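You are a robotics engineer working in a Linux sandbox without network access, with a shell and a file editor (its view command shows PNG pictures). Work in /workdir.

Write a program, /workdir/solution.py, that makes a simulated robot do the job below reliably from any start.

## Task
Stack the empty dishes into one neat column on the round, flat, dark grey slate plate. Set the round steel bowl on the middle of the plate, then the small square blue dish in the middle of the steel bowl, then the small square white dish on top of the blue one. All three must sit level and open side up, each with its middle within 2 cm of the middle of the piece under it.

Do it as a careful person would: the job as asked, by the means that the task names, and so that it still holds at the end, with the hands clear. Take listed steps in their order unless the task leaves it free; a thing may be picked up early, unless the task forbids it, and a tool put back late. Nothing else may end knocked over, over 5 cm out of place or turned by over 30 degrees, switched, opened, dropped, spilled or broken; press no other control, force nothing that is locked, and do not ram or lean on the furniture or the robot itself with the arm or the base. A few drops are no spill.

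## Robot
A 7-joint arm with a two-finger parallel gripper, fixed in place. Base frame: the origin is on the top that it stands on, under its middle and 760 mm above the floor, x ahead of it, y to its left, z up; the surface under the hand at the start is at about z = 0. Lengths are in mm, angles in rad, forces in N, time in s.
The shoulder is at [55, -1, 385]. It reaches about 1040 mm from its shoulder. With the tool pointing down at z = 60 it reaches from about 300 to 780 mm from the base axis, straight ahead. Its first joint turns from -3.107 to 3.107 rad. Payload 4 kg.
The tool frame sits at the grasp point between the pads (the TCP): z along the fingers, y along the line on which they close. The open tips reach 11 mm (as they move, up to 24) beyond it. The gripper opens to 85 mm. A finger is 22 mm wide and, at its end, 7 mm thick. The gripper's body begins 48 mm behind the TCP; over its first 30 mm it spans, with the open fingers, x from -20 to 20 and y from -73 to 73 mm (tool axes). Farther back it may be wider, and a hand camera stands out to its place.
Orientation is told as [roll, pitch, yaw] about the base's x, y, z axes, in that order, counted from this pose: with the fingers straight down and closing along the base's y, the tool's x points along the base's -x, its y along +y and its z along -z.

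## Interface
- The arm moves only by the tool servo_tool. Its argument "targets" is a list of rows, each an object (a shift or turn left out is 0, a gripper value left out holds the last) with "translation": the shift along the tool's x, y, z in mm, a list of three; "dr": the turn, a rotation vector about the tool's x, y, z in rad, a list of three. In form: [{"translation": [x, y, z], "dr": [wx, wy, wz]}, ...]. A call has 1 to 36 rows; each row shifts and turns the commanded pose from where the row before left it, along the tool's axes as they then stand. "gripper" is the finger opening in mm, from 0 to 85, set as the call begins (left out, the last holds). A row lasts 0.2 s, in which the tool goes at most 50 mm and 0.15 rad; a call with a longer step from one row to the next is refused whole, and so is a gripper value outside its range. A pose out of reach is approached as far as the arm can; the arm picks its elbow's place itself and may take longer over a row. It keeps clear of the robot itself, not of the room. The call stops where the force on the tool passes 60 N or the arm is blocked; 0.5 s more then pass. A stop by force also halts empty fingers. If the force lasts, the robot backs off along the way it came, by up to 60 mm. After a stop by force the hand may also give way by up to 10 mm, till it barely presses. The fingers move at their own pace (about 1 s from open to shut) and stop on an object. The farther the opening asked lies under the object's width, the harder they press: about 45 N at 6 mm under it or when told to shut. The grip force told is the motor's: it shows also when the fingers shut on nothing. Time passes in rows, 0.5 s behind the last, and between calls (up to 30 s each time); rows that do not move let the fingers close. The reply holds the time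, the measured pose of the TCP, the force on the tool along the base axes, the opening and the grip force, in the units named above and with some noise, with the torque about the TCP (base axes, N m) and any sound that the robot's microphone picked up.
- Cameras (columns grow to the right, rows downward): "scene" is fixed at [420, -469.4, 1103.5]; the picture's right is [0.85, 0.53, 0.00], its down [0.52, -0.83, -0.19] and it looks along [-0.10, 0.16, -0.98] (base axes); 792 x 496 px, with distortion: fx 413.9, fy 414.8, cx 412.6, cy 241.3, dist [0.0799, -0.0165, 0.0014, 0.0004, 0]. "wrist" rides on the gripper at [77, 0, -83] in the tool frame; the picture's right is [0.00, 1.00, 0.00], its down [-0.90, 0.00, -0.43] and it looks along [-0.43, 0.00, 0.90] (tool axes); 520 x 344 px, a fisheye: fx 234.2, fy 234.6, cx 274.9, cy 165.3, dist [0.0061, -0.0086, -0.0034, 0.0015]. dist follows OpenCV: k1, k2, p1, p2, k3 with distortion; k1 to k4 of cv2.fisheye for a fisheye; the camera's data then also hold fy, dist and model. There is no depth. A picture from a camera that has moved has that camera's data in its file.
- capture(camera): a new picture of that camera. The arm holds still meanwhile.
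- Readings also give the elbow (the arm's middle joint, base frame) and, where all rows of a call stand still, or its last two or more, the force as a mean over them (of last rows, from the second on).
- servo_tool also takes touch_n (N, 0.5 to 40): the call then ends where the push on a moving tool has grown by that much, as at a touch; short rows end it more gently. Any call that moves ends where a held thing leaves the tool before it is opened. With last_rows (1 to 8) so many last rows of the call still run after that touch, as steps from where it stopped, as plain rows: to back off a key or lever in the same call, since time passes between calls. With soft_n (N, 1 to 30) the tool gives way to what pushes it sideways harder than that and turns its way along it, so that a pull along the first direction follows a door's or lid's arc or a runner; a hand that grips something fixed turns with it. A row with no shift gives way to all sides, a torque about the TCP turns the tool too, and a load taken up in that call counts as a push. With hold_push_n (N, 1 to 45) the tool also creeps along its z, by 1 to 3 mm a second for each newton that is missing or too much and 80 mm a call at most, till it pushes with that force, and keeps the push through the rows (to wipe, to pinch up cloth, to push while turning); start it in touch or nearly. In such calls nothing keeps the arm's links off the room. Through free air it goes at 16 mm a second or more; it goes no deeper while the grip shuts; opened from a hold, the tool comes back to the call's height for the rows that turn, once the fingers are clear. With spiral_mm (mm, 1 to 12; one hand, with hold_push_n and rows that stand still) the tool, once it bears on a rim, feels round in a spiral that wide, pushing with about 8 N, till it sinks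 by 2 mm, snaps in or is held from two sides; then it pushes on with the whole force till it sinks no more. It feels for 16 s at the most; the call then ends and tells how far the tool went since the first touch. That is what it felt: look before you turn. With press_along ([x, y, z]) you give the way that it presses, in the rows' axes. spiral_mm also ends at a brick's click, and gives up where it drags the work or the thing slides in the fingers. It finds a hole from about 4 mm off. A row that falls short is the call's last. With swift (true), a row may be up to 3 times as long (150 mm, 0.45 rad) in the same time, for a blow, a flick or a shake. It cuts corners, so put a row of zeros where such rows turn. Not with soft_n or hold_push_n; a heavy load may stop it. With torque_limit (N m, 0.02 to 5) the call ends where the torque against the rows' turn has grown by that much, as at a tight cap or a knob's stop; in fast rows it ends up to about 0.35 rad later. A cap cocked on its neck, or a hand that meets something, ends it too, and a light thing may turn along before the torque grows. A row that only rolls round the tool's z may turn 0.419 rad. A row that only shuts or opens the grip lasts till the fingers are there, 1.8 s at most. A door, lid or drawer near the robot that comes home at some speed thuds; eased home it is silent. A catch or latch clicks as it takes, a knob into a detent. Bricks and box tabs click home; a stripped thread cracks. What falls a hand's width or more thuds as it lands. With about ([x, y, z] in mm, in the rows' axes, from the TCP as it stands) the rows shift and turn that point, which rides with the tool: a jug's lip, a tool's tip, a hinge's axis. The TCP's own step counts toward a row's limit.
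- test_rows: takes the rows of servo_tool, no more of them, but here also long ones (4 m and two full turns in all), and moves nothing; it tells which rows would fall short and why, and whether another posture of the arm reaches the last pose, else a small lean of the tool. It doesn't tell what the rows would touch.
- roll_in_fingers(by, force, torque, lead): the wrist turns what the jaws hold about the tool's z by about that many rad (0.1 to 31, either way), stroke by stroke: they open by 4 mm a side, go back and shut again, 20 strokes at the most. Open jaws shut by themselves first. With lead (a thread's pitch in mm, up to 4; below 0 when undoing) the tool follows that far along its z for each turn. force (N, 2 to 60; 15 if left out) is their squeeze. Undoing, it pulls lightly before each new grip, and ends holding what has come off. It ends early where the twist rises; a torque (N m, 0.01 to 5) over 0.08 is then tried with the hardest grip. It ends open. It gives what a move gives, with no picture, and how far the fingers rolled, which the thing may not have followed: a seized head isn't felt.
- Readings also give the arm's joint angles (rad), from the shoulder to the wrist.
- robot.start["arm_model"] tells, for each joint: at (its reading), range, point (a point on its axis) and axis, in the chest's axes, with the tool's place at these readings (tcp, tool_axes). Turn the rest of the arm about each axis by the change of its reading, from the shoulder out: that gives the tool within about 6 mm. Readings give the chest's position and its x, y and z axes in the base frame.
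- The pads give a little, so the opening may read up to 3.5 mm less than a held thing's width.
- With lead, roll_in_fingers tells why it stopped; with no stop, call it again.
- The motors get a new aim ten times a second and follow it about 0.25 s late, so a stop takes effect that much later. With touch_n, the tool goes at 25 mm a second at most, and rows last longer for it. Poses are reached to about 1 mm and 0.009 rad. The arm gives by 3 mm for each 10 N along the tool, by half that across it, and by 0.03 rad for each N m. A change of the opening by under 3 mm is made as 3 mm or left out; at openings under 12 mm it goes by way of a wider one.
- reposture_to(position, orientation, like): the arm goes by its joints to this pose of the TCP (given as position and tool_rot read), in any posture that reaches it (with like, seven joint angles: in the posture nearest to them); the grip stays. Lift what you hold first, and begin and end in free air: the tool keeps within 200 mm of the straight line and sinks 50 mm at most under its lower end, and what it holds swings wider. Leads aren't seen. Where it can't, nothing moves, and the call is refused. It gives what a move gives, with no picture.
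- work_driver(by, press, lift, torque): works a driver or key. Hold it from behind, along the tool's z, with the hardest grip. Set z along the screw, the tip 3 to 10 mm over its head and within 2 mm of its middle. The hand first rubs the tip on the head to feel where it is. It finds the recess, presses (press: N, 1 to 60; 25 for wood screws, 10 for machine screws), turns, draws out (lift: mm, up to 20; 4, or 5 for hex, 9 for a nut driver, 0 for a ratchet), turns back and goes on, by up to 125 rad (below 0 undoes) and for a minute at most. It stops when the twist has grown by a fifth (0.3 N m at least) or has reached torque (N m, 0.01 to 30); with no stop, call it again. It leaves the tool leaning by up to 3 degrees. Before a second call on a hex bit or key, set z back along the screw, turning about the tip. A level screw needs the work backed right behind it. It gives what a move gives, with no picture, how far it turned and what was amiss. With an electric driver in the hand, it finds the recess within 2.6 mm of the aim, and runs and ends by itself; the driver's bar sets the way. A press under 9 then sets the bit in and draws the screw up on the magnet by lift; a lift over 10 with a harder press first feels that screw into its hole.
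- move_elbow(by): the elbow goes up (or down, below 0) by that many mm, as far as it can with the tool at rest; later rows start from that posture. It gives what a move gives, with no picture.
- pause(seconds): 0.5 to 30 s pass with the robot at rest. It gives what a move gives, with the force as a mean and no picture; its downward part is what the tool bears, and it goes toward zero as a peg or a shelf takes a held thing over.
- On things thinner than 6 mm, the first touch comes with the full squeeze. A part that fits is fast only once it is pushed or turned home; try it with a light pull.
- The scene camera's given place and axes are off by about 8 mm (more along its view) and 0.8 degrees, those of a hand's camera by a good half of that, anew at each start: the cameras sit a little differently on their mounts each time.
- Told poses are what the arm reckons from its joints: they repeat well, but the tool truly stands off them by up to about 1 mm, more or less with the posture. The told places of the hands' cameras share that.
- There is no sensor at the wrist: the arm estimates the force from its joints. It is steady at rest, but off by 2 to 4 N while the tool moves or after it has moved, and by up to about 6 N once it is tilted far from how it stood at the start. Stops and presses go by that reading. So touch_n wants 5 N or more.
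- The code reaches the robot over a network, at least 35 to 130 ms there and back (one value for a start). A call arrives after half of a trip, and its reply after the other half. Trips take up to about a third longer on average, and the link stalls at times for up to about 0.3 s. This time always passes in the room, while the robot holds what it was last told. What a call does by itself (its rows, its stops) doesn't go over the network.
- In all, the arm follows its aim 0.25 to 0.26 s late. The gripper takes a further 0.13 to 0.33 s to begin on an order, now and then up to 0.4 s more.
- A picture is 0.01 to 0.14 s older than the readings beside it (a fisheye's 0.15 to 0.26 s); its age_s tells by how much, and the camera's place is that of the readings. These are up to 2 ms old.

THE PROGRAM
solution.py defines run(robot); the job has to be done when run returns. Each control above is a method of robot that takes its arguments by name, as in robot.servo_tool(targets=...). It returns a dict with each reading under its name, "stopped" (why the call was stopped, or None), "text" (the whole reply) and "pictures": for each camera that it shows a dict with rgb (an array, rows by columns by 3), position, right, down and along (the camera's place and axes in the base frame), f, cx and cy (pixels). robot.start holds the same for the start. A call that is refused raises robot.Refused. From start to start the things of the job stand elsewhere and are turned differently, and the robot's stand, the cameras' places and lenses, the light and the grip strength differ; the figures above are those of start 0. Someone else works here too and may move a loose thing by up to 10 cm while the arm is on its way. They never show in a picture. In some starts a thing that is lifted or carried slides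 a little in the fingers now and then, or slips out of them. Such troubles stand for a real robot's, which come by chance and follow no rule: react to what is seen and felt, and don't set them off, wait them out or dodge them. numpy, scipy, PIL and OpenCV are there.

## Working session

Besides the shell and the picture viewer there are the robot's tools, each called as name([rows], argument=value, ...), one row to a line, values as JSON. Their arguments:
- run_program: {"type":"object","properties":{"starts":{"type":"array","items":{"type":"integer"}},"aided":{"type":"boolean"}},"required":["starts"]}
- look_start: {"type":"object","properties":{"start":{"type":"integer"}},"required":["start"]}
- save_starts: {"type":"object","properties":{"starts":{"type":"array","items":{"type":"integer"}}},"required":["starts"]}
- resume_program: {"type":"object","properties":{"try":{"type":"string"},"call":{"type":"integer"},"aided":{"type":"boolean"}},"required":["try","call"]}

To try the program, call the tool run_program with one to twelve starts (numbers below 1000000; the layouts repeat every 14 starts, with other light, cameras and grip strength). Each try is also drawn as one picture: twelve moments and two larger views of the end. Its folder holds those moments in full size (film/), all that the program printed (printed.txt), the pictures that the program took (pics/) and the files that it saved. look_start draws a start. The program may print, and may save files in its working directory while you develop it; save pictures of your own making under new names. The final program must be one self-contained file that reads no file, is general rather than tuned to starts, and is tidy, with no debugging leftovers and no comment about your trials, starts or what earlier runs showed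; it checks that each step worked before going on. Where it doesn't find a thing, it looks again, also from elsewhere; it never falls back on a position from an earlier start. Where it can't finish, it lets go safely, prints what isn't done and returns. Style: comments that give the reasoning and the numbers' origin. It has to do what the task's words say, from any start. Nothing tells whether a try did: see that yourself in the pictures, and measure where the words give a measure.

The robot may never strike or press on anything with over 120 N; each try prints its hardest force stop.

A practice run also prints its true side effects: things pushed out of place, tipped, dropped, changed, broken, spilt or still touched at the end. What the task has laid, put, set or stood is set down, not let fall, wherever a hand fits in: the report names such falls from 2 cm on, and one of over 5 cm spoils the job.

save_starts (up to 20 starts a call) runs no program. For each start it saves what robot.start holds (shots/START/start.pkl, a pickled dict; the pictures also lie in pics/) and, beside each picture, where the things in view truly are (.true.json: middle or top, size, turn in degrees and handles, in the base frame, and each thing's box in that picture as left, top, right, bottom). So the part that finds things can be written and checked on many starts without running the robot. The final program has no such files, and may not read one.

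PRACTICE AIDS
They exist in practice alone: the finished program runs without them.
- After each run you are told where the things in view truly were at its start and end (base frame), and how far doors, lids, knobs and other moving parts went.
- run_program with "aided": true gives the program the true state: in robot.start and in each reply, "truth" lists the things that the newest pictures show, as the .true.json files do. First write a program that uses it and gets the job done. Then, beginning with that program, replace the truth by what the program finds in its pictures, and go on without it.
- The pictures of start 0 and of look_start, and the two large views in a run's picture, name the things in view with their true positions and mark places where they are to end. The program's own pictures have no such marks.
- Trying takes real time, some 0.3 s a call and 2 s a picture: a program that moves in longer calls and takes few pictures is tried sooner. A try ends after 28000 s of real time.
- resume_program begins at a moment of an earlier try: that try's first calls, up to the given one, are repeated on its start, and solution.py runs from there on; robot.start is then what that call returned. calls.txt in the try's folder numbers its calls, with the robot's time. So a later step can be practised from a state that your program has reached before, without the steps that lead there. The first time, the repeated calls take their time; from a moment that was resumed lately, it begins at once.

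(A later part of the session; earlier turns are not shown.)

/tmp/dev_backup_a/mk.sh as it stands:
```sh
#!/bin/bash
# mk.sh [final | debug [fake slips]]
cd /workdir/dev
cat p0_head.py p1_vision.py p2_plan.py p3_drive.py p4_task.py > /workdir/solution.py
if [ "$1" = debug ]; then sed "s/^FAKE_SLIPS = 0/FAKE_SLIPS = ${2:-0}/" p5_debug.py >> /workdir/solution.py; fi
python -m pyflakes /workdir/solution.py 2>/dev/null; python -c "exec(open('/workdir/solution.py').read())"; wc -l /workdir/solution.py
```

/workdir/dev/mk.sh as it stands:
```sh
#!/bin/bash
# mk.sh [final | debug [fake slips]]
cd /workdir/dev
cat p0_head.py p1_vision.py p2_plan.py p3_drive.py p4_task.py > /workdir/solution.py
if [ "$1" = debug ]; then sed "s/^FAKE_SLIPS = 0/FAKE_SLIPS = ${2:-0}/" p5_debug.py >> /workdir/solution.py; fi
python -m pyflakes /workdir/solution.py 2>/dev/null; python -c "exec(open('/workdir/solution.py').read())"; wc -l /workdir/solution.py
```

```bash
cd /workdir/dev; cat p4_task.py
```

```text
# ------------------------------------------------------------------- the job

LOOK_BACK = 110.0  # from this far behind a grasp the hand camera sees the whole thing
HOVER = 45.0  # this far over a grasp the fingertips clear even the bowl's rim
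# Openings that leave 12 mm or more on both sides of a wall, and those that let
# go without touching the bowl's wall.
OPENING = {"bowl": 38.0, "blue": 28.0, "white": 28.0}
RELEASE = {"bowl": 30.0, "blue": 18.0, "white": 18.0}
OFF_MIDDLE = 10.0  # half of what the task allows; the rest is for errors of sight
TIPPED = np.radians(4)  # about the least tilt that pictures tell
SEEN = 0.22  # the support of true fits is 0.25 to 0.55; on the bare top it is 0.1
CLEARLY_SEEN = 0.36  # asked of things seen in passing
SURE = 0.85  # survey() rates things in plain view near 1.05, clutter up to 0.8
STEPS = 90  # six do the job; a trouble takes about three more
PATIENCE = 8  # troubles in a row, with nothing changed, before giving up


class Job:
    """Keeps track of the things, and moves one at a time until all are stacked."""

    def __init__(self, robot):
        self.robot, self.hand = robot, Driver(robot)
        self.arm = self.hand.arm
        self.at = {}  # the best known pose of each thing
        self.home = {}  # where each last stood on the table: a free place for it
        self.doubted = set()  # things that may have fallen, tipped or gone
        self.dropped = set()  # things that fell, and have not been set down since
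        self.blocked = []  # tool poses at which the fingers met something beside a wall
        self.held, self.hold = None, None  # the thing in hand and its pose in the tool frame
        self.correction = np.eye(4)  # the hand camera's true pose in its told frame
        self.palettes = {}
        self.random, self.troubles = np.random.default_rng(0), 0

    def others(self, *names):
        return [(name, pose) for name, pose in self.at.items() if name not in names]

    def seat(self, name):
        """Where a thing belongs: on the bowl's floor, or on top of the thing under it."""
        under = SHAPES[UNDER[name]]
        return self.at[UNDER[name]] @ shift(z=under.floor if UNDER[name] == "bowl" else under.height)

    def seated(self, name):
        if name in self.doubted | self.dropped or not {name, UNDER[name]} <= self.at.keys():
            return False
        pose, seat = self.at[name], self.seat(name)
        return (apart(pose, seat) < OFF_MIDDLE and abs(pose[2, 3] - seat[2, 3]) < 4
                and tilt_of(pose) < TIPPED)

    def load_of(self, name):
        """The things that lie in or on a thing, from the bottom up."""
        return [other for other in UNDER if other != name and {name, other} <= self.at.keys()
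                and apart(self.at[other], self.at[name]) < girth(name)
                and self.at[other][2, 3] > self.at[name][2, 3] + 3]

    # Looking

    def picture(self, camera="wrist"):
        lens = self.robot.capture(camera=camera)["pictures"][camera]
        if camera == "scene":
            return View(lens)
        return View(lens, self.correction, self.hand.pose, self.hand.gap)

    def look_down_on(self, name, height, heading):
        """Take a hand picture from over a thing; where reach is short, the hand leans out."""
        point = self.at[name][:3, 3] * [1, 1, 0]
        options = [(lean, turn) for lean in np.radians([0, 15, -15, 30, -30, 45]) for turn in (0, 0.4, -0.4)]
        poses = np.array([upright(point, self.arm.bearing(point[:2])) @ frame(rot([0, -lean, 0]), [0, 0, 0])
                          @ upright([0, 0, height], heading + turn) @ frame(rot([np.pi, 0, 0]), [0, 0, 0])
                          for lean, turn in options])
        q, cost = self.arm.rate(poses, 85, self.others())
        cost += [(lean / 0.3) ** 2 + (turn / 0.5) ** 2 for lean, turn in options]
        if not np.isfinite(cost.min()):
            raise Trouble(f"no posture to look at the {name} from")
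        self.hand.travel(q[np.argmin(cost)], 85, self.others())
        return self.picture()

    def scan(self, camera, view):
        """Note the things without a known place that a wide picture shows for sure.

        Returns the doubtful sightings. The plate comes first: it gives the
        colours by which the others are told.
        """
        doubtful = []
        for name in SHAPES:
            if name not in self.at and (name == "plate" or camera in self.palettes):
                pose, rating = survey(view, name, self.palettes.get(camera))
                if rating < SURE:
                    doubtful.append((rating, name, pose))
                    continue
                self.at[name] = pose
                if name == "plate" and camera == "scene":
                    self.palettes[camera] = palette_of(view, pose)
        return doubtful

    def search_room(self, name):
        """Look for a thing with both cameras while the arm turns from end to end.

        Each step uncovers what the arm hid before. The hand stays near 480 mm,
        over the tallest things on the desk, and turns back short of the mast.
        """
        doubtful = self.scan("scene", self.picture("scene"))
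        here = self.hand.q[0]
        for bearing in np.r_[np.arange(here, -2.9, -0.8), np.arange(-2.8, 1.3, 0.8)]:
            if name in self.at:
                return
            self.hand.travel(np.array([bearing, 0.15, 0, 1.45, 0, 1.3, 0]), 85, self.others())
            for camera in ("scene", "wrist"):
                doubtful += self.scan(camera, self.picture(camera))
        rating, _, pose = max([(0, name, None), *(d for d in doubtful if d[1] == name)], key=lambda d: d[0])
        if name not in self.at and rating < 0.7:
            raise Lost(f"the {name} is nowhere to be seen")
        self.at.setdefault(name, pose)

    def levelled(self, name, pose):
        """A pose set level on what is under it: the table, or the thing's seat."""
        on_seat = UNDER.get(name) in self.at and apart(pose, self.seat(name)) < 0.7 * SHAPES[name].half
        return upright([*pose[:2, 3], self.seat(name)[2, 3] * on_seat if on_seat else 0], yaw_of(pose))

    def spot(self, name, views, least=SEEN):
        """Set a thing's pose from close pictures; tells whether they show it.

        It is sought within 170 mm of its last place, since it may have been moved
        by 100 mm and the scene camera may be off by 40. It counts as level
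        unless a tilted pose fits clearly better.
        """
        last, blockers, palette = self.at[name], self.others(name), self.palettes.get("wrist")
        levels = {0.0, self.seat(name)[2, 3]} if UNDER.get(name) in self.at else {0.0}
        starts = [last] + [pose for level in levels for _, pose in search(views[0], name, last[:2, 3], 170, level)[:3]]
        # Until it is calibrated, the camera may be off by 10 mm along its view.
        spread = [4, 4, 0 if palette else 6, 0, 0, 0.06]
        fits = [locate(views, name, about(self.levelled(name, pose), spread), blockers) for pose in starts]
        fits = [(self.levelled(name, pose), support) for pose, support in fits]
        if name != "plate":
            tilted = [locate(views, name, about(last, [3, 3, 3, 0.08, 0.08, 0.05]), blockers, 3)]
            if name in self.doubted:
                tilted.append(locate(views, name, fallen(last[:2, 3]), blockers, 12, 4000))
            fits += [(pose, support - 0.04) for pose, support in tilted
                     if tilt_of(pose) > TIPPED or abs(pose[2, 3] - self.levelled(name, pose)[2, 3]) > 5]
        best = least, None
        for pose, support in fits:
            # A thing is most likely still where it was. Colour tells the dishes
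            # apart; it says little of the bowl, which from close by mirrors the hand.
            stayed = apart(pose, last) < 15 and name not in self.doubted
            if (name == "bowl" or name == "plate" and stayed
                    or all(suits(view, name, pose, palette, blockers) for view in views)):
                best = max(best, (support + 0.06 * stayed, pose), key=lambda b: b[0])
        pose = best[1]
        if pose is None:
            return False
        # Of the turns that look alike, keep that nearest to the last.
        turn = yaw_of(pose) - yaw_of(last)
        pose = pose @ upright([0, 0, 0], wrap(turn, np.pi / 2) * (name in SQUARE) - turn)
        if name == "bowl" and apart(pose, last) > 15:
            for other in self.load_of(name):
                self.at[other] = shift(*(pose - last)[:3, 3]) @ self.at[other]
        self.at[name] = pose
        self.doubted.discard(name)
        return True

    def must_spot(self, name, views):
        if not self.spot(name, views):
            self.doubted.add(name)
            raise Trouble(f"the {name} is not where it was")

    def spot_neighbours(self, name, views):
        """Bring up to date the things that the hand has to keep clear of."""
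        for other, pose in self.others(name):
            covered = other != "bowl" and self.load_of(other)
            near = apart(pose, self.at[name]) < 200 and other not in self.doubted
            if near and not covered and "wrist" in self.palettes:
                self.spot(other, views, CLEARLY_SEEN)

    def find(self, name):
        """Look at a thing's last place from two sides, and then all over the room."""
        if name in self.at:
            side = np.copysign(0.7, self.hand.q[6])
            views = [self.look_down_on(name, 150, side), self.look_down_on(name, 170, -side)]
            if self.spot(name, views) or self.load_of(name):
                self.doubted.discard(name)
                self.spot_neighbours(name, views)
                return
            del self.at[name]
        self.doubted.discard(name)
        self.search_room(name)

    def calibrate(self):
        """Find how the hand camera truly sits, from three views of the plate.

        Turning the hand shows the camera's error across its view and changing the
        height that along it. The spreads are the errors told for this camera.
        """
        views, side = [], np.copysign(1.2, self.hand.q[6])
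        for height, heading in ((240, side), (130, 0.0), (170, -side)):
            views.append(self.look_down_on("plate", height, heading))
            self.must_spot("plate", views[-1:])
        spread, plate = np.array([3, 3, 6, 0.005, 0.005, 0.005, 10, 10]), self.at["plate"]

        def place(values):
            values = values * spread
            true = plate @ upright(np.c_[values[:, 6:], np.zeros(len(values))])
            return [view.told @ np.linalg.inv(view.told @ twist(values[:, :6])) @ true for view in views]

        sights = [(view, "plate", ()) for view in views]
        values = fit(sights, place, np.zeros(8), [8, 8, 6, 4, 3, 2, 1.5, 1.5, 1, 1, 1])[0]
        for view, pose in zip(views, place(values[None])):
            if locate([view], "plate", about(pose[0], 0))[1] < 0.33:
                raise Trouble("the views of the plate disagree")
        self.correction = twist((values * spread)[:6])
        self.at["plate"] = plate @ shift(*(values * spread)[6:])
        views[-1].pose = views[-1].told @ self.correction
        self.palettes["wrist"] = palette_of(views[-1], self.at["plate"])
        self.scan("scene", self.picture("scene"))

    def check_hold(self):
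        """Measure how the held thing sits: it may have slid or swung between the pads."""
        hand, name = self.hand, self.held
        if not hand.holding():
            raise Trouble(f"the {name} slipped out")
        view, pads = self.picture(), hand.pose @ shift(z=TIP - 4)
        slide = 0.3 * (SHAPES[name].height - SHAPES[name].floor)
        place = about(hand.pose @ self.hold, [slide, 0.7, slide, 0.025, 0.035, 0.015], pads)
        pose, support = locate([view], name, place, (), 3, 1500)
        if support < 0.6 * SEEN:
            raise Trouble(f"the {name} does not sit in the fingers as planned")
        self.at[name], self.hold = pose, np.linalg.inv(hand.pose) @ pose
        return view

    def peek(self, name, view):
        """Hold the load aside, to where most of a thing under it shows, and take a picture.

        Moving the hand one way is like moving that thing the other way in view.
        """
        hand, arm, load = self.hand, self.arm, (self.held, self.at[self.held])
        rim = outline(SHAPES[self.held].half, SHAPES[self.held].corner, 16)[0]
        steps = upright(girth(self.held) * outline(1, 1, 12)[0])
        q, miss = arm.solve(steps @ hand.pose, np.tile(hand.q, (len(steps), 1)), 10)
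        body = apply(steps @ load[1], rim + [0, 0, SHAPES[self.held].height])
        free = (miss < 1) & (arm.clearance(q, 5, self.others(self.held)) > 6) & (stand_distance(body).min(1) > 10)
        if free.any():
            shown = view.trace(name, np.linalg.inv(steps) @ self.at[name], [load], 32)[2].sum(1)
            hand.follow(steps[np.argmax(np.where(free, shown, -1))] @ hand.pose, GENTLE)
        return self.check_hold()

    def check_stack(self):
        """Whether the finished stack is right, seen from two sides.

        The bowl is as wide as the plate, which shows only if it sticks out; the
        blue dish is judged by the white one's height and level.
        """
        side = np.copysign(0.7, self.hand.q[6])
        views = [self.look_down_on("bowl", 150, side), self.look_down_on("bowl", 190, -side)]
        self.must_spot("bowl", views)
        self.must_spot("white", views)
        self.spot("plate", views, CLEARLY_SEEN)
        return all(map(self.seated, UNDER))

    # Planning

    def plan_carry(self, name, start, hold, q, goal):
        """Ways from start to goal as (cost, the thing's poses, its end pose), the best first.

        The thing may turn freely on the way, so that the arm stays at ease; but
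        the white dish ends square on the blue one.
        """
        arm, shape, rest = self.arm, SHAPES[name], self.others(name)
        if name == "white":
            turns = wrap(yaw_of(goal) - yaw_of(start), np.pi / 2) + np.arange(-4, 5) * np.pi / 2
        else:
            turns = np.radians(np.arange(-360, 361, 15))
        swing = arm.bearing(goal[:2, 3]) - arm.bearing(start[:2, 3])
        turns = turns[np.abs(turns - swing) < 4]
        ends = upright(goal[:3, 3], yaw_of(start) + turns)
        rim = outline(shape.half, shape.corner, 16)[0]
        for least in (30, OVER_SLAB):
            places = carry_places(arm, name, start, goal, rest, least)
            level = np.stack([upright(places, yaw_of(start) + np.linspace(0, turn, len(places))) for turn in turns])
            paths = np.concatenate([line(start, level[:, 0], 4), level[:, 1:]], 1)
            qs, miss = arm.track(np.concatenate([paths, line(paths[:, -1], ends, 3)], 1) @ np.linalg.inv(hold), q)
            on_way, body = qs[:, :-3].reshape(-1, 7), apply(paths, np.r_[rim, rim + [0, 0, shape.height]])
            room = np.minimum(arm.clearance(on_way, 5, rest), stand_distance(body).min(-1).ravel() + 5)
            cost = arm.strain(on_way, room).reshape(len(turns), -1).max(1)
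            beside = [(other, pose) for other, pose in rest if other == "bowl" or other != UNDER[name]]
            cost += arm.strain(qs[:, -1], arm.clearance(qs[:, -1], RELEASE[name], beside))
            backed, short = arm.solve(ends @ np.linalg.inv(hold) @ shift(z=-LOOK_BACK), qs[:, -1], 10)
            cost += 0.5 * arm.strain(backed, np.full(len(turns), 100)) + 0.2 * short
            cost += 0.1 * (turns - swing) ** 2 + np.where(miss > 1.5, np.inf, 0)
            for i in np.argsort(cost)[:4]:
                if np.isfinite(cost[i]):
                    yield cost[i], paths[i], ends[i]

    def plan_pick(self, name, goal):
        """The pinch that suits both ends of the move best.

        Returns the posture to look from and the tool's pose in the thing's frame.
        Places where the fingers were blocked are shunned, and after troubles
        chance is mixed in so that a failing choice is not made for ever.
        """
        arm, shape, pose, rest = self.arm, SHAPES[name], self.at[name], self.others(name)
        options = [(yaw, roll, side) for yaw in np.radians(np.arange(0, 360, 90 if name in SQUARE else 15))
                   for roll in np.radians(np.arange(-50, 51, 10)) for side in (1, -1)]
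        grips = np.array([upright([0, 0, 0], yaw) @ pinch(shape, roll, side) for yaw, roll, side in options])
        q, cost = arm.rate(pose @ grips, OPENING[name], rest)
        looks, miss = arm.solve(pose @ grips @ shift(z=-LOOK_BACK), q, 10)
        cost += 0.5 * arm.strain(looks, arm.clearance(looks, OPENING[name], rest)) + np.where(miss > 1, np.inf, 0)
        cost += [(roll / (0.35 if name in SQUARE else 0.5)) ** 2 for _, roll, _ in options]
        cost += sum(20 * (apart(pose @ grips, tool) < 35) for tool in self.blocked)
        cost += self.random.uniform(0, 0.3 * self.troubles, len(cost))
        lifted, best = lift_off(arm, name, pose, rest)[-1], (np.inf, None)
        for i in np.argsort(cost)[:12]:
            if cost[i] + 0.8 < best[0]:
                start = arm.solve(lifted @ grips[i:i + 1], q[i:i + 1], 10)[0][0]
                carry = next(self.plan_carry(name, lifted, np.linalg.inv(grips[i]), start, goal), [np.inf])
                best = min(best, (cost[i] + carry[0], i), key=lambda b: b[0])
        if best[1] is None:
            self.doubted.add(name)
            raise Trouble(f"no grip on the {name} is in reach")
        return looks[best[1]], grips[best[1]]

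    # Handling

    def pick(self, name, goal):
        """Pinch a thing's wall, looking again up to the last 45 mm, and lift it a little."""
        hand = self.hand
        for _ in range(4):
            planned = self.at[name]
            look, grip = self.plan_pick(name, goal)
            hand.travel(look, OPENING[name], self.others())
            views, rest = [self.picture()], self.others(name)
            self.must_spot(name, views)
            self.spot_neighbours(name, views)
            if not all(close(pose, self.at[other]) for other, pose in [(name, planned), *rest]):
                continue
            hand.follow(self.at[name] @ up_wall(name, grip, HOVER), GENTLE)
            self.must_spot(name, [self.picture()])
            if close(planned, self.at[name]):
                break
        else:
            raise Trouble(f"the {name} does not stay in one place")
        pose = self.at[name]
        self.doubted.add(name)
        hand.follow(pose @ up_wall(name, grip, HOVER), CREEP)
        if hand.feel(pose @ grip, 8) > 8:
            self.blocked.append(hand.pose)
            raise Trouble(f"the fingers met something on their way to the {name}")
        hand.grip(0)
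        if not hand.holding():
            raise Trouble(f"the fingers shut without the {name}'s wall between them")
        self.held, self.hold = name, np.linalg.inv(hand.pose) @ pose
        lifts = lift_off(self.arm, name, pose, self.others(name))
        if pose[2, 3] < 1 or name not in self.home:
            self.home[name] = upright(lifts[-1, :3, 3] * [1, 1, 0], yaw_of(pose))
        hand.follow(lifts @ np.linalg.inv(self.hold), SLOW)
        self.check_hold()

    def carry(self, goal):
        """Bring the held thing over goal; returns the pose in which it is to end there."""
        hand, to_tool = self.hand, np.linalg.inv(self.hold)
        for _, path, end in self.plan_carry(self.held, hand.pose @ self.hold, self.hold, hand.q, goal):
            if hand.can_follow(np.concatenate([path, [end]]) @ to_tool):
                hand.follow(path @ to_tool, GENTLE)
                return end
        raise Trouble(f"no way to carry the {self.held}")

    def carry_to_seat(self):
        """Carry the held thing over its seat, and see from there that the seat is as it was."""
        name = self.held
        for _ in range(3):
            planned = self.seat(name)
            end = self.carry(planned)
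            view = self.check_hold()
            for under in ("bowl", "blue") if name == "white" else (UNDER[name],):
                if not self.spot(under, [view], CLEARLY_SEEN):
                    view = self.peek(under, view)
                    self.must_spot(under, [view])
                if under != "plate" and not self.seated(under):
                    raise Trouble(f"the {under} is out of place")
            seat = self.seat(name)
            if close(planned, seat):
                return upright(seat[:3, 3], yaw_of(end) + wrap(yaw_of(seat) - yaw_of(planned)))
        raise Trouble(f"the {UNDER[name]} does not stay in one place")

    def set_down(self, end):
        """Lower the held thing to the pose end until it is felt to stand, and let go.

        Its height in the fingers is seen to some 7 mm, and the arm gives by 2.
        """
        hand, name = self.hand, self.held
        height = (hand.pose @ self.hold)[2, 3] - end[2, 3]
        hand.follow(np.array([shift(z=height), shift(z=16)]) @ end @ np.linalg.inv(self.hold), SLOW)
        self.check_hold()
        tool = end @ np.linalg.inv(self.hold)
        hand.follow(shift(z=16) @ tool, CREEP)
        early = hand.feel(shift(z=-16) @ tool, 6, 20) - 16
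        if not hand.holding():
            raise Trouble(f"the {name} slipped out")
        if abs(early) > 13:
            raise Trouble(f"the {name} did not touch down where it should")
        self.let_go(end)
        self.must_spot(name, [self.picture()])

    def let_go(self, pose):
        hand, name = self.hand, self.held
        hand.grip(RELEASE[name])
        self.held, self.at[name] = None, pose
        self.doubted.discard(name)
        self.dropped.discard(name)
        rise = pose @ up_wall(name, np.linalg.inv(pose) @ hand.pose, 30)
        hand.follow(np.array([rise, hand.pose @ shift(z=-LOOK_BACK)]), GENTLE)

    def put_back(self):
        """Free the hand: set the held thing where it came from, or else straight down."""
        hand = self.hand
        try:
            self.set_down(self.carry(self.home[self.held]))
        except Trouble:
            if not (self.held and hand.holding()):
                raise
            if hand.feel(shift(z=-12 - (hand.pose @ self.hold)[2, 3]) @ hand.pose, 6) < 2:
                raise Trouble(f"there is nothing under the {self.held} to set it on")
            self.let_go(hand.pose @ self.hold)

    def recover(self):
        """After a trouble, note what fell, and back an empty hand out of the things."""
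        hand = self.hand
        if self.held and hand.holding():
            return
        if self.held:
            # The arm stops some 25 mm past the place where it lost the thing.
            lost = hand.pose @ self.hold
            self.at[self.held] = upright((lost[:3, 3] - 25 * hand.heading) * [1, 1, 0], yaw_of(lost))
            self.dropped.add(self.held)
            self.held, self.troubles = None, 0
        elif hand.pose[2, 3] < 100:
            hand.grip(min(hand.gap + 20, 85))
            hand.follow(hand.pose @ shift(z=-80), GENTLE)

    def step(self):
        """Do the next thing that the state of things calls for; tells whether the job is done."""
        if self.held:
            self.put_back()
            return False
        todo = [name for name in UNDER if not self.seated(name)]
        needed = ["plate", *todo[:1]] if "wrist" in self.palettes else ["plate"]
        # Doubts are cleared from the top down, since the upper thing hides the lower.
        unsure = [name for name in reversed(SHAPES) if name in self.doubted]
        unsure += [name for name in needed if name not in self.at]
        if unsure:
            self.find(unsure[0])
        elif "wrist" not in self.palettes:
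            self.calibrate()
        elif not todo:
            return self.check_stack()
        elif self.load_of(todo[0]):
            name = self.load_of(todo[0])[-1]
            self.pick(name, self.home[name])
            self.put_back()
        else:
            self.pick(todo[0], self.seat(todo[0]))
            self.set_down(self.carry_to_seat())
            # One slanted picture is not enough to have a thing taken up again.
            if self.seated(todo[0]):
                self.troubles = 0
            else:
                self.doubted.add(todo[0])
        return False

    def begin(self):
        """Note what the first picture shows, and raise the hand over the desk's clutter."""
        self.scan("scene", View(self.robot.start["pictures"]["scene"]))
        self.hand.follow(shift(z=max(300 - self.hand.pose[2, 3], 1)) @ self.hand.pose, BRISK)

    def run(self):
        action = self.begin
        for _ in range(STEPS):
            try:
                if action():
                    print("Done: bowl, blue dish and white dish are stacked on the plate.")
                    return
                action = self.step
            except (Trouble, self.robot.Refused) as trouble:
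                print("Trouble:", trouble)
                action, self.troubles = self.recover, self.troubles + 1
                if isinstance(trouble, Lost) or self.troubles > PATIENCE:
                    break
        try:
            self.recover()
            if self.held:
                self.put_back()
        except (Trouble, self.robot.Refused) as trouble:
            print("Trouble:", trouble)
        missing = [f"the {name} on the {UNDER[name]}" for name in UNDER if not self.seated(name)]
        print("Not done:", ", ".join(missing) or "the last look at the stack")


def run(robot):
    Job(robot).run()
```

```bash
cd /workdir/dev; ./mk.sh final; cp /workdir/solution.py /tmp/final_b.py; grep -n -i -E "debug|snap|log\.txt|truth|open\(" /workdir/solution.py; md5sum /workdir/solution.py
```

```text
1310 /workdir/solution.py
4f6c0e10afc3112bfe223660fe702592  /workdir/solution.py
```

run_program(starts=[400,401,402,403,404,405,406])

```text
start 400: the program ran to its end; ended at 131 s after 79 calls; force stops 0; side effects: none; picture: runs/023_start400/film.png
truly, at the start (base frame, mm): steel parts dish middle [644.0, -588.0, 21.0], turned 64.0 degrees; slate candle plate middle [432.0, -407.0, 3.0], turned -11.0 degrees; nozzle dish middle [135.0, -309.0, 7.0], turned 130.0 degrees; parts dish top [644.0, -588.0, 14.0], turned 64.0 degrees; pin dish middle [238.0, -185.0, 7.0], turned 22.0 degrees; kraft notebook middle [278.0, -636.0, 4.0], turned 52.0 degrees; pocket lighter middle [110.0, -633.0, 7.0], turned -147.0 degrees; dial middle [7.0, -559.0, 48.0], turned to 0.0 degrees (shut 0.0, open 355.0); pocket lighter middle [186.0, -704.0, 7.0], turned -129.0 degrees; kitchen timer middle [7.0, -559.0, 17.0], turned 135.0 degrees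; push pin middle [30.0, -650.0, 4.0], turned 135.0 degrees; push pin middle [55.0, -680.0, 4.0], turned 135.0 degrees; gift voucher middle [344.0, -756.0, 1.0], its own corners [[371.0, -735.0, 2.0], [332.0, -720.0, 1.0], [315.0, -769.0, 1.0], [358.0, -800.0, 1.0]], 100% lying open; kitchen scale middle [-42.0, -368.0, 9.0], turned 135.0 degrees; gift voucher middle [349.0, -758.0, 0.0], its own corners [[375.0, -736.0, 1.0], [335.0, -722.0, 1.0], [320.0, -772.0, 0.0], [368.0, -803.0, 1.0]], 100% lying open; push pin middle [29.0, -706.0, 4.0], turned 135.0 degrees
truly, at the end (base frame, mm): steel parts dish middle [433.0, -408.0, 27.0], turned 51.0 degrees; slate candle plate middle [432.0, -407.0, 3.0], turned -11.0 degrees; nozzle dish middle [434.0, -408.0, 27.0], turned 160.0 degrees; parts dish top [433.0, -408.0, 20.0], turned 51.0 degrees; pin dish middle [434.0, -407.0, 41.0], turned -17.0 degrees; kraft notebook middle [278.0, -636.0, 4.0], turned 52.0 degrees; gift voucher middle [344.0, -756.0, 1.0], its own corners [[371.0, -735.0, 2.0], [332.0, -720.0, 1.0], [315.0, -769.0, 1.0], [358.0, -800.0, 1.0]], 100% lying open; gift voucher middle [349.0, -758.0, 0.0], its own corners [[375.0, -736.0, 1.0], [335.0, -722.0, 1.0], [320.0, -772.0, 0.0], [368.0, -803.0, 1.0]], 100% lying open; pocket lighter middle [186.0, -704.0, 7.0], turned -129.0 degrees; pocket lighter middle [110.0, -633.0, 7.0], turned -147.0 degrees
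truly, parts that move: dial turns from 0 (shut) to 355 (open) degrees: 0 at the start, 0 to 0 on the way, 0 at the end; kitchen scale tare button slides from 0 (shut) to 2 (open) mm: -0 at the start, -0 to -0 on the way, -0 at the end; torch button slides from 0 (shut) to 2 (open) mm: -0 at the start, -0 to -0 on the way, -0 at the end; ultrasonic bath timer knob turns from 0 (shut) to 270 (open) degrees: 0 at the start, 0 to 0 on the way, 0 at the end; ultrasonic bath power button slides from 0 (shut) to 2 (open) mm: -0 at the start, -0 to -0 on the way, -0 at the end
Done: bowl, blue dish and white dish are stacked on the plate.

start 401: the program ran to its end; ended at 140 s after 83 calls; force stops 0; side effects: none; picture: runs/023_start401/film.png
truly, at the start (base frame, mm): steel parts dish middle [664.0, -613.0, 21.0], turned 147.0 degrees; slate candle plate middle [430.0, -399.0, 3.0], turned 17.0 degrees; nozzle dish middle [206.0, -260.0, 7.0], turned 166.0 degrees; parts dish top [664.0, -613.0, 14.0], turned 147.0 degrees; pin dish middle [280.0, -133.0, 7.0], turned -158.0 degrees; kraft notebook middle [278.0, -636.0, 4.0], turned 52.0 degrees; pocket lighter middle [110.0, -633.0, 7.0], turned -147.0 degrees
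truly, at the end (base frame, mm): steel parts dish middle [430.0, -399.0, 27.0], turned 138.0 degrees; slate candle plate middle [430.0, -399.0, 3.0], turned 17.0 degrees; nozzle dish middle [429.0, -398.0, 27.0], turned -178.0 degrees; parts dish top [430.0, -399.0, 20.0], turned 138.0 degrees; pin dish middle [429.0, -397.0, 41.0], turned -179.0 degrees; kraft notebook middle [278.0, -636.0, 4.0], turned 52.0 degrees; gift voucher middle [344.0, -756.0, 1.0], its own corners [[371.0, -735.0, 2.0], [332.0, -720.0, 1.0], [315.0, -769.0, 1.0], [358.0, -800.0, 1.0]], 100% lying open; gift voucher middle [349.0, -758.0, 0.0], its own corners [[375.0, -736.0, 1.0], [335.0, -722.0, 1.0], [320.0, -772.0, 0.0], [368.0, -803.0, 1.0]], 100% lying open; pocket lighter middle [186.0, -704.0, 7.0], turned -129.0 degrees; pocket lighter middle [110.0, -633.0, 7.0], turned -147.0 degrees
truly, parts that move: torch button slides from 0 (shut) to 2 (open) mm: -0 at the start, -0 to -0 on the way, -0 at the end; dial turns from 0 (shut) to 355 (open) degrees: 0 at the start, 0 to 0 on the way, 0 at the end; ultrasonic bath timer knob turns from 0 (shut) to 270 (open) degrees: 0 at the start, 0 to 0 on the way, 0 at the end; kitchen scale tare button slides from 0 (shut) to 2 (open) mm: -0 at the start, -0 to -0 on the way, -0 at the end
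Done: bowl, blue dish and white dish are stacked on the plate.

start 402: the program ran to its end; ended at 164 s after 96 calls; force stops 0; side effects: none; picture: runs/023_start402/film.png
truly, at the start (base frame, mm): steel parts dish middle [671.0, 647.0, 21.0], turned 171.0 degrees; slate candle plate middle [317.0, 390.0, 3.0], turned 50.0 degrees; nozzle dish middle [284.0, 73.0, 7.0], turned 63.0 degrees; parts dish top [671.0, 647.0, 14.0], turned 171.0 degrees; pin dish middle [359.0, 242.0, 7.0], turned -42.0 degrees; kitchen scale tare button middle [303.0, -56.0, 19.0], slid to -0.0 (shut 0.0, open 2.0)
truly, at the end (base frame, mm): steel parts dish middle [317.0, 391.0, 27.0], turned -132.0 degrees; slate candle plate middle [317.0, 390.0, 3.0], turned 50.0 degrees; nozzle dish middle [314.0, 393.0, 27.0], turned 49.0 degrees; parts dish top [317.0, 391.0, 20.0], turned -132.0 degrees; pin dish middle [313.0, 392.0, 41.0], turned -40.0 degrees; kraft notebook middle [671.0, 243.0, 4.0], turned 142.0 degrees
truly, parts that move: kitchen scale tare button slides from 0 (shut) to 2 (open) mm: -0 at the start, -0 to -0 on the way, -0 at the end; ring box lid turns from 0 (shut) to 100 (open) degrees: -0 at the start, -0 to -0 on the way, -0 at the end; dial turns from 0 (shut) to 355 (open) degrees: 0 at the start, 0 to 0 on the way, 0 at the end; ultrasonic bath timer knob turns from 0 (shut) to 270 (open) degrees: 0 at the start, 0 to 0 on the way, 0 at the end; desk fan speed dial turns from 0 (shut) to 120 (open) degrees: 0 at the start, 0 to 0 on the way, 0 at the end; ultrasonic bath power button slides from 0 (shut) to 2 (open) mm: -0 at the start, -0 to -0 on the way, -0 at the end
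Done: bowl, blue dish and white dish are stacked on the plate.

start 403: the program ran to its end; ended at 155 s after 85 calls; force stops 0; side effects: none; picture: runs/023_start403/film.png
truly, at the start (base frame, mm): steel parts dish middle [742.0, 690.0, 21.0], turned 87.0 degrees; slate candle plate middle [576.0, 525.0, 3.0], turned -79.0 degrees; nozzle dish middle [378.0, 386.0, 7.0], turned 160.0 degrees; parts dish top [742.0, 690.0, 14.0], turned 87.0 degrees; pin dish middle [211.0, 342.0, 7.0], turned 44.0 degrees
truly, at the end (base frame, mm): steel parts dish middle [576.0, 527.0, 27.0], turned 90.0 degrees; slate candle plate middle [576.0, 526.0, 3.0], turned -79.0 degrees; parts dish top [576.0, 527.0, 20.0], turned 90.0 degrees; pin dish middle [575.0, 528.0, 41.0], turned -51.0 degrees; kraft notebook middle [636.0, 278.0, 4.0], turned 142.0 degrees; gift voucher middle [758.0, 349.0, 0.0], its own corners [[736.0, 376.0, 1.0], [722.0, 335.0, 1.0], [772.0, 320.0, 0.0], [803.0, 368.0, 1.0]], 100% lying open; gift voucher middle [756.0, 344.0, 1.0], its own corners [[735.0, 371.0, 2.0], [720.0, 333.0, 1.0], [769.0, 315.0, 1.0], [800.0, 358.0, 1.0]], 100% lying open; torch tail cap middle [885.0, 437.0, 112.0], turned 135.0 degrees; parking ticket middle [818.0, 326.0, 1.0], its own corners [[823.0, 359.0, 2.0], [783.0, 322.0, 1.0], [814.0, 294.0, 1.0], [852.0, 328.0, 2.0]], 100% lying open; pocket torch middle [885.0, 437.0, 52.0], turned 135.0 degrees; till receipt middle [847.0, 372.0, 0.0], its own corners [[810.0, 411.0, 0.0], [811.0, 351.0, 0.0], [878.0, 335.0, 0.0], [887.0, 391.0, 1.0]], 100% lying open; till receipt middle [833.0, 339.0, 1.0], its own corners [[833.0, 379.0, 3.0], [793.0, 334.0, 0.0], [840.0, 298.0, 0.0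], [867.0, 345.0, 2.0]], 100% lying open; spark wheel middle [730.0, 215.0, 7.0], turned to 0.0 degrees (shut 0.0, open 360.0); pocket lighter middle [704.0, 186.0, 7.0], turned -39.0 degrees; ring box lid middle [896.0, 359.0, 16.0], turned to -0.0 degrees (shut 0.0, open 100.0); velvet ring box middle [896.0, 359.0, 6.0], turned 145.0 degrees
truly, parts that move: ring box lid turns from 0 (shut) to 100 (open) degrees: -0 at the start, -0 to -0 on the way, -0 at the end; spark wheel turns from 0 (shut) to 360 (open) degrees: 0 at the start, 0 to 0 on the way, 0 at the end; torch button slides from 0 (shut) to 2 (open) mm: -0 at the start, -0 to -0 on the way, -0 at the end; gas lever slides from 0 (shut) to 3 (open) mm: -0 at the start, -0 to -0 on the way, -0 at the end; dial turns from 0 (shut) to 355 (open) degrees: 0 at the start, 0 to 0 on the way, 0 at the end
Done: bowl, blue dish and white dish are stacked on the plate.

start 404: the program ran to its end; ended at 126 s after 77 calls; force stops 0; side effects: none; picture: runs/023_start404/film.png
truly, at the start (base frame, mm): steel parts dish middle [650.0, 615.0, 21.0], turned 111.0 degrees; slate candle plate middle [465.0, 433.0, 3.0], turned 93.0 degrees; nozzle dish middle [346.0, 286.0, 7.0], turned 29.0 degrees; parts dish top [650.0, 615.0, 14.0], turned 111.0 degrees; pin dish middle [285.0, 86.0, 7.0], turned 156.0 degrees; kraft notebook middle [671.0, 243.0, 4.0], turned 142.0 degrees; pocket lighter middle [668.0, 75.0, 7.0], turned -57.0 degrees; dial middle [594.0, -28.0, 48.0], turned to 0.0 degrees (shut 0.0, open 355.0); pocket lighter middle [740.0, 151.0, 7.0], turned -39.0 degrees
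truly, at the end (base frame, mm): steel parts dish middle [465.0, 433.0, 27.0], turned 143.0 degrees; slate candle plate middle [465.0, 433.0, 3.0], turned 93.0 degrees; nozzle dish middle [467.0, 433.0, 27.0], turned 60.0 degrees; parts dish top [465.0, 433.0, 20.0], turned 143.0 degrees; pin dish middle [465.0, 434.0, 41.0], turned 150.0 degrees; kraft notebook middle [671.0, 243.0, 4.0], turned 142.0 degrees; gift voucher middle [792.0, 309.0, 1.0], its own corners [[770.0, 335.0, 2.0], [756.0, 297.0, 1.0], [805.0, 280.0, 1.0], [835.0, 323.0, 1.0]], 100% lying open; gift voucher middle [794.0, 314.0, 0.0], its own corners [[771.0, 340.0, 1.0], [758.0, 299.0, 1.0], [807.0, 285.0, 0.0], [838.0, 332.0, 1.0]], 100% lying open; pocket lighter middle [740.0, 151.0, 7.0], turned -39.0 degrees; pocket lighter middle [668.0, 75.0, 7.0], turned -57.0 degrees
truly, parts that move: dial turns from 0 (shut) to 355 (open) degrees: 0 at the start, 0 to 0 on the way, 0 at the end; spark wheel turns from 0 (shut) to 360 (open) degrees: 0 at the start, 0 to 0 on the way, 0 at the end; ring box lid turns from 0 (shut) to 100 (open) degrees: -0 at the start, -0 to -0 on the way, -0 at the end; kitchen scale tare button slides from 0 (shut) to 2 (open) mm: -0 at the start, -0 to -0 on the way, -0 at the end
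Done: bowl, blue dish and white dish are stacked on the plate.

start 405: the program ran to its end; ended at 137 s after 79 calls; force stops 0; side effects: none; picture: runs/023_start405/film.png
truly, at the start (base frame, mm): steel parts dish middle [258.0, -29.0, 21.0], turned 138.0 degrees; slate candle plate middle [488.0, -34.0, 3.0], turned -70.0 degrees; nozzle dish middle [698.0, 104.0, 7.0], turned -12.0 degrees; parts dish top [258.0, -29.0, 14.0], turned 138.0 degrees; pin dish middle [867.0, 6.0, 7.0], turned 59.0 degrees; kitchen scale tare button middle [825.0, 204.0, 19.0], slid to -0.0 (shut 0.0, open 2.0)
truly, at the end (base frame, mm): steel parts dish middle [489.0, -36.0, 27.0], turned 112.0 degrees; slate candle plate middle [488.0, -34.0, 3.0], turned -70.0 degrees; nozzle dish middle [490.0, -38.0, 27.0], turned -12.0 degrees; parts dish top [489.0, -36.0, 20.0], turned 112.0 degrees; pin dish middle [491.0, -37.0, 41.0], turned -12.0 degrees; kraft notebook middle [354.0, 253.0, 4.0], turned -83.0 degrees; pocket lighter middle [475.0, 370.0, 7.0], turned 78.0 degrees; kitchen scale tare button middle [825.0, 204.0, 19.0], slid to -0.0 (shut 0.0, open 2.0)
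truly, parts that move: kitchen scale tare button slides from 0 (shut) to 2 (open) mm: -0 at the start, -0 to -0 on the way, -0 at the end; dial turns from 0 (shut) to 355 (open) degrees: 0 at the start, 0 to 0 on the way, 0 at the end; ultrasonic bath timer knob turns from 0 (shut) to 270 (open) degrees: 0 at the start, 0 to 0 on the way, 0 at the end; ultrasonic bath power button slides from 0 (shut) to 2 (open) mm: -0 at the start, -0 to -0 on the way, -0 at the end
Done: bowl, blue dish and white dish are stacked on the plate.

start 406: the program ran to its end; ended at 131 s after 77 calls; force stops 0; side effects: none; picture: runs/023_start406/film.png
truly, at the start (base frame, mm): steel parts dish middle [600.0, -588.0, 21.0], turned 37.0 degrees; slate candle plate middle [354.0, -383.0, 3.0], turned 124.0 degrees; nozzle dish middle [115.0, -231.0, 7.0], turned 19.0 degrees; parts dish top [600.0, -588.0, 14.0], turned 37.0 degrees; pin dish middle [202.0, -93.0, 7.0], turned -125.0 degrees
truly, at the end (base frame, mm): steel parts dish middle [355.0, -382.0, 27.0], turned 68.0 degrees; slate candle plate middle [354.0, -383.0, 3.0], turned 124.0 degrees; nozzle dish middle [356.0, -382.0, 27.0], turned 19.0 degrees; parts dish top [355.0, -382.0, 20.0], turned 68.0 degrees; pin dish middle [355.0, -384.0, 41.0], turned -70.0 degrees; kraft notebook middle [278.0, -636.0, 4.0], turned 52.0 degrees; pocket lighter middle [110.0, -633.0, 7.0], turned -147.0 degrees; pocket lighter middle [186.0, -704.0, 7.0], turned -129.0 degrees; dial middle [7.0, -559.0, 48.0], turned to 0.0 degrees (shut 0.0, open 355.0); gift voucher middle [344.0, -756.0, 1.0], its own corners [[371.0, -735.0, 2.0], [332.0, -720.0, 1.0], [315.0, -769.0, 1.0], [358.0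, -800.0, 1.0]], 100% lying open; gift voucher middle [349.0, -758.0, 0.0], its own corners [[375.0, -736.0, 1.0], [335.0, -722.0, 1.0], [320.0, -772.0, 0.0], [368.0, -803.0, 1.0]], 100% lying open; kitchen timer middle [7.0, -559.0, 17.0], turned 135.0 degrees; kitchen scale tare button middle [-21.0, -268.0, 19.0], slid to -0.0 (shut 0.0, open 2.0); kitchen scale middle [-42.0, -368.0, 9.0], turned 135.0 degrees
truly, parts that move: dial turns from 0 (shut) to 355 (open) degrees: 0 at the start, 0 to 0 on the way, 0 at the end; kitchen scale tare button slides from 0 (shut) to 2 (open) mm: -0 at the start, -0 to -0 on the way, -0 at the end; ring box lid turns from 0 (shut) to 100 (open) degrees: -0 at the start, -0 to -0 on the way, -0 at the end; desk fan speed dial turns from 0 (shut) to 120 (open) degrees: 0 at the start, 0 to 0 on the way, 0 at the end
Done: bowl, blue dish and white dish are stacked on the plate.
```

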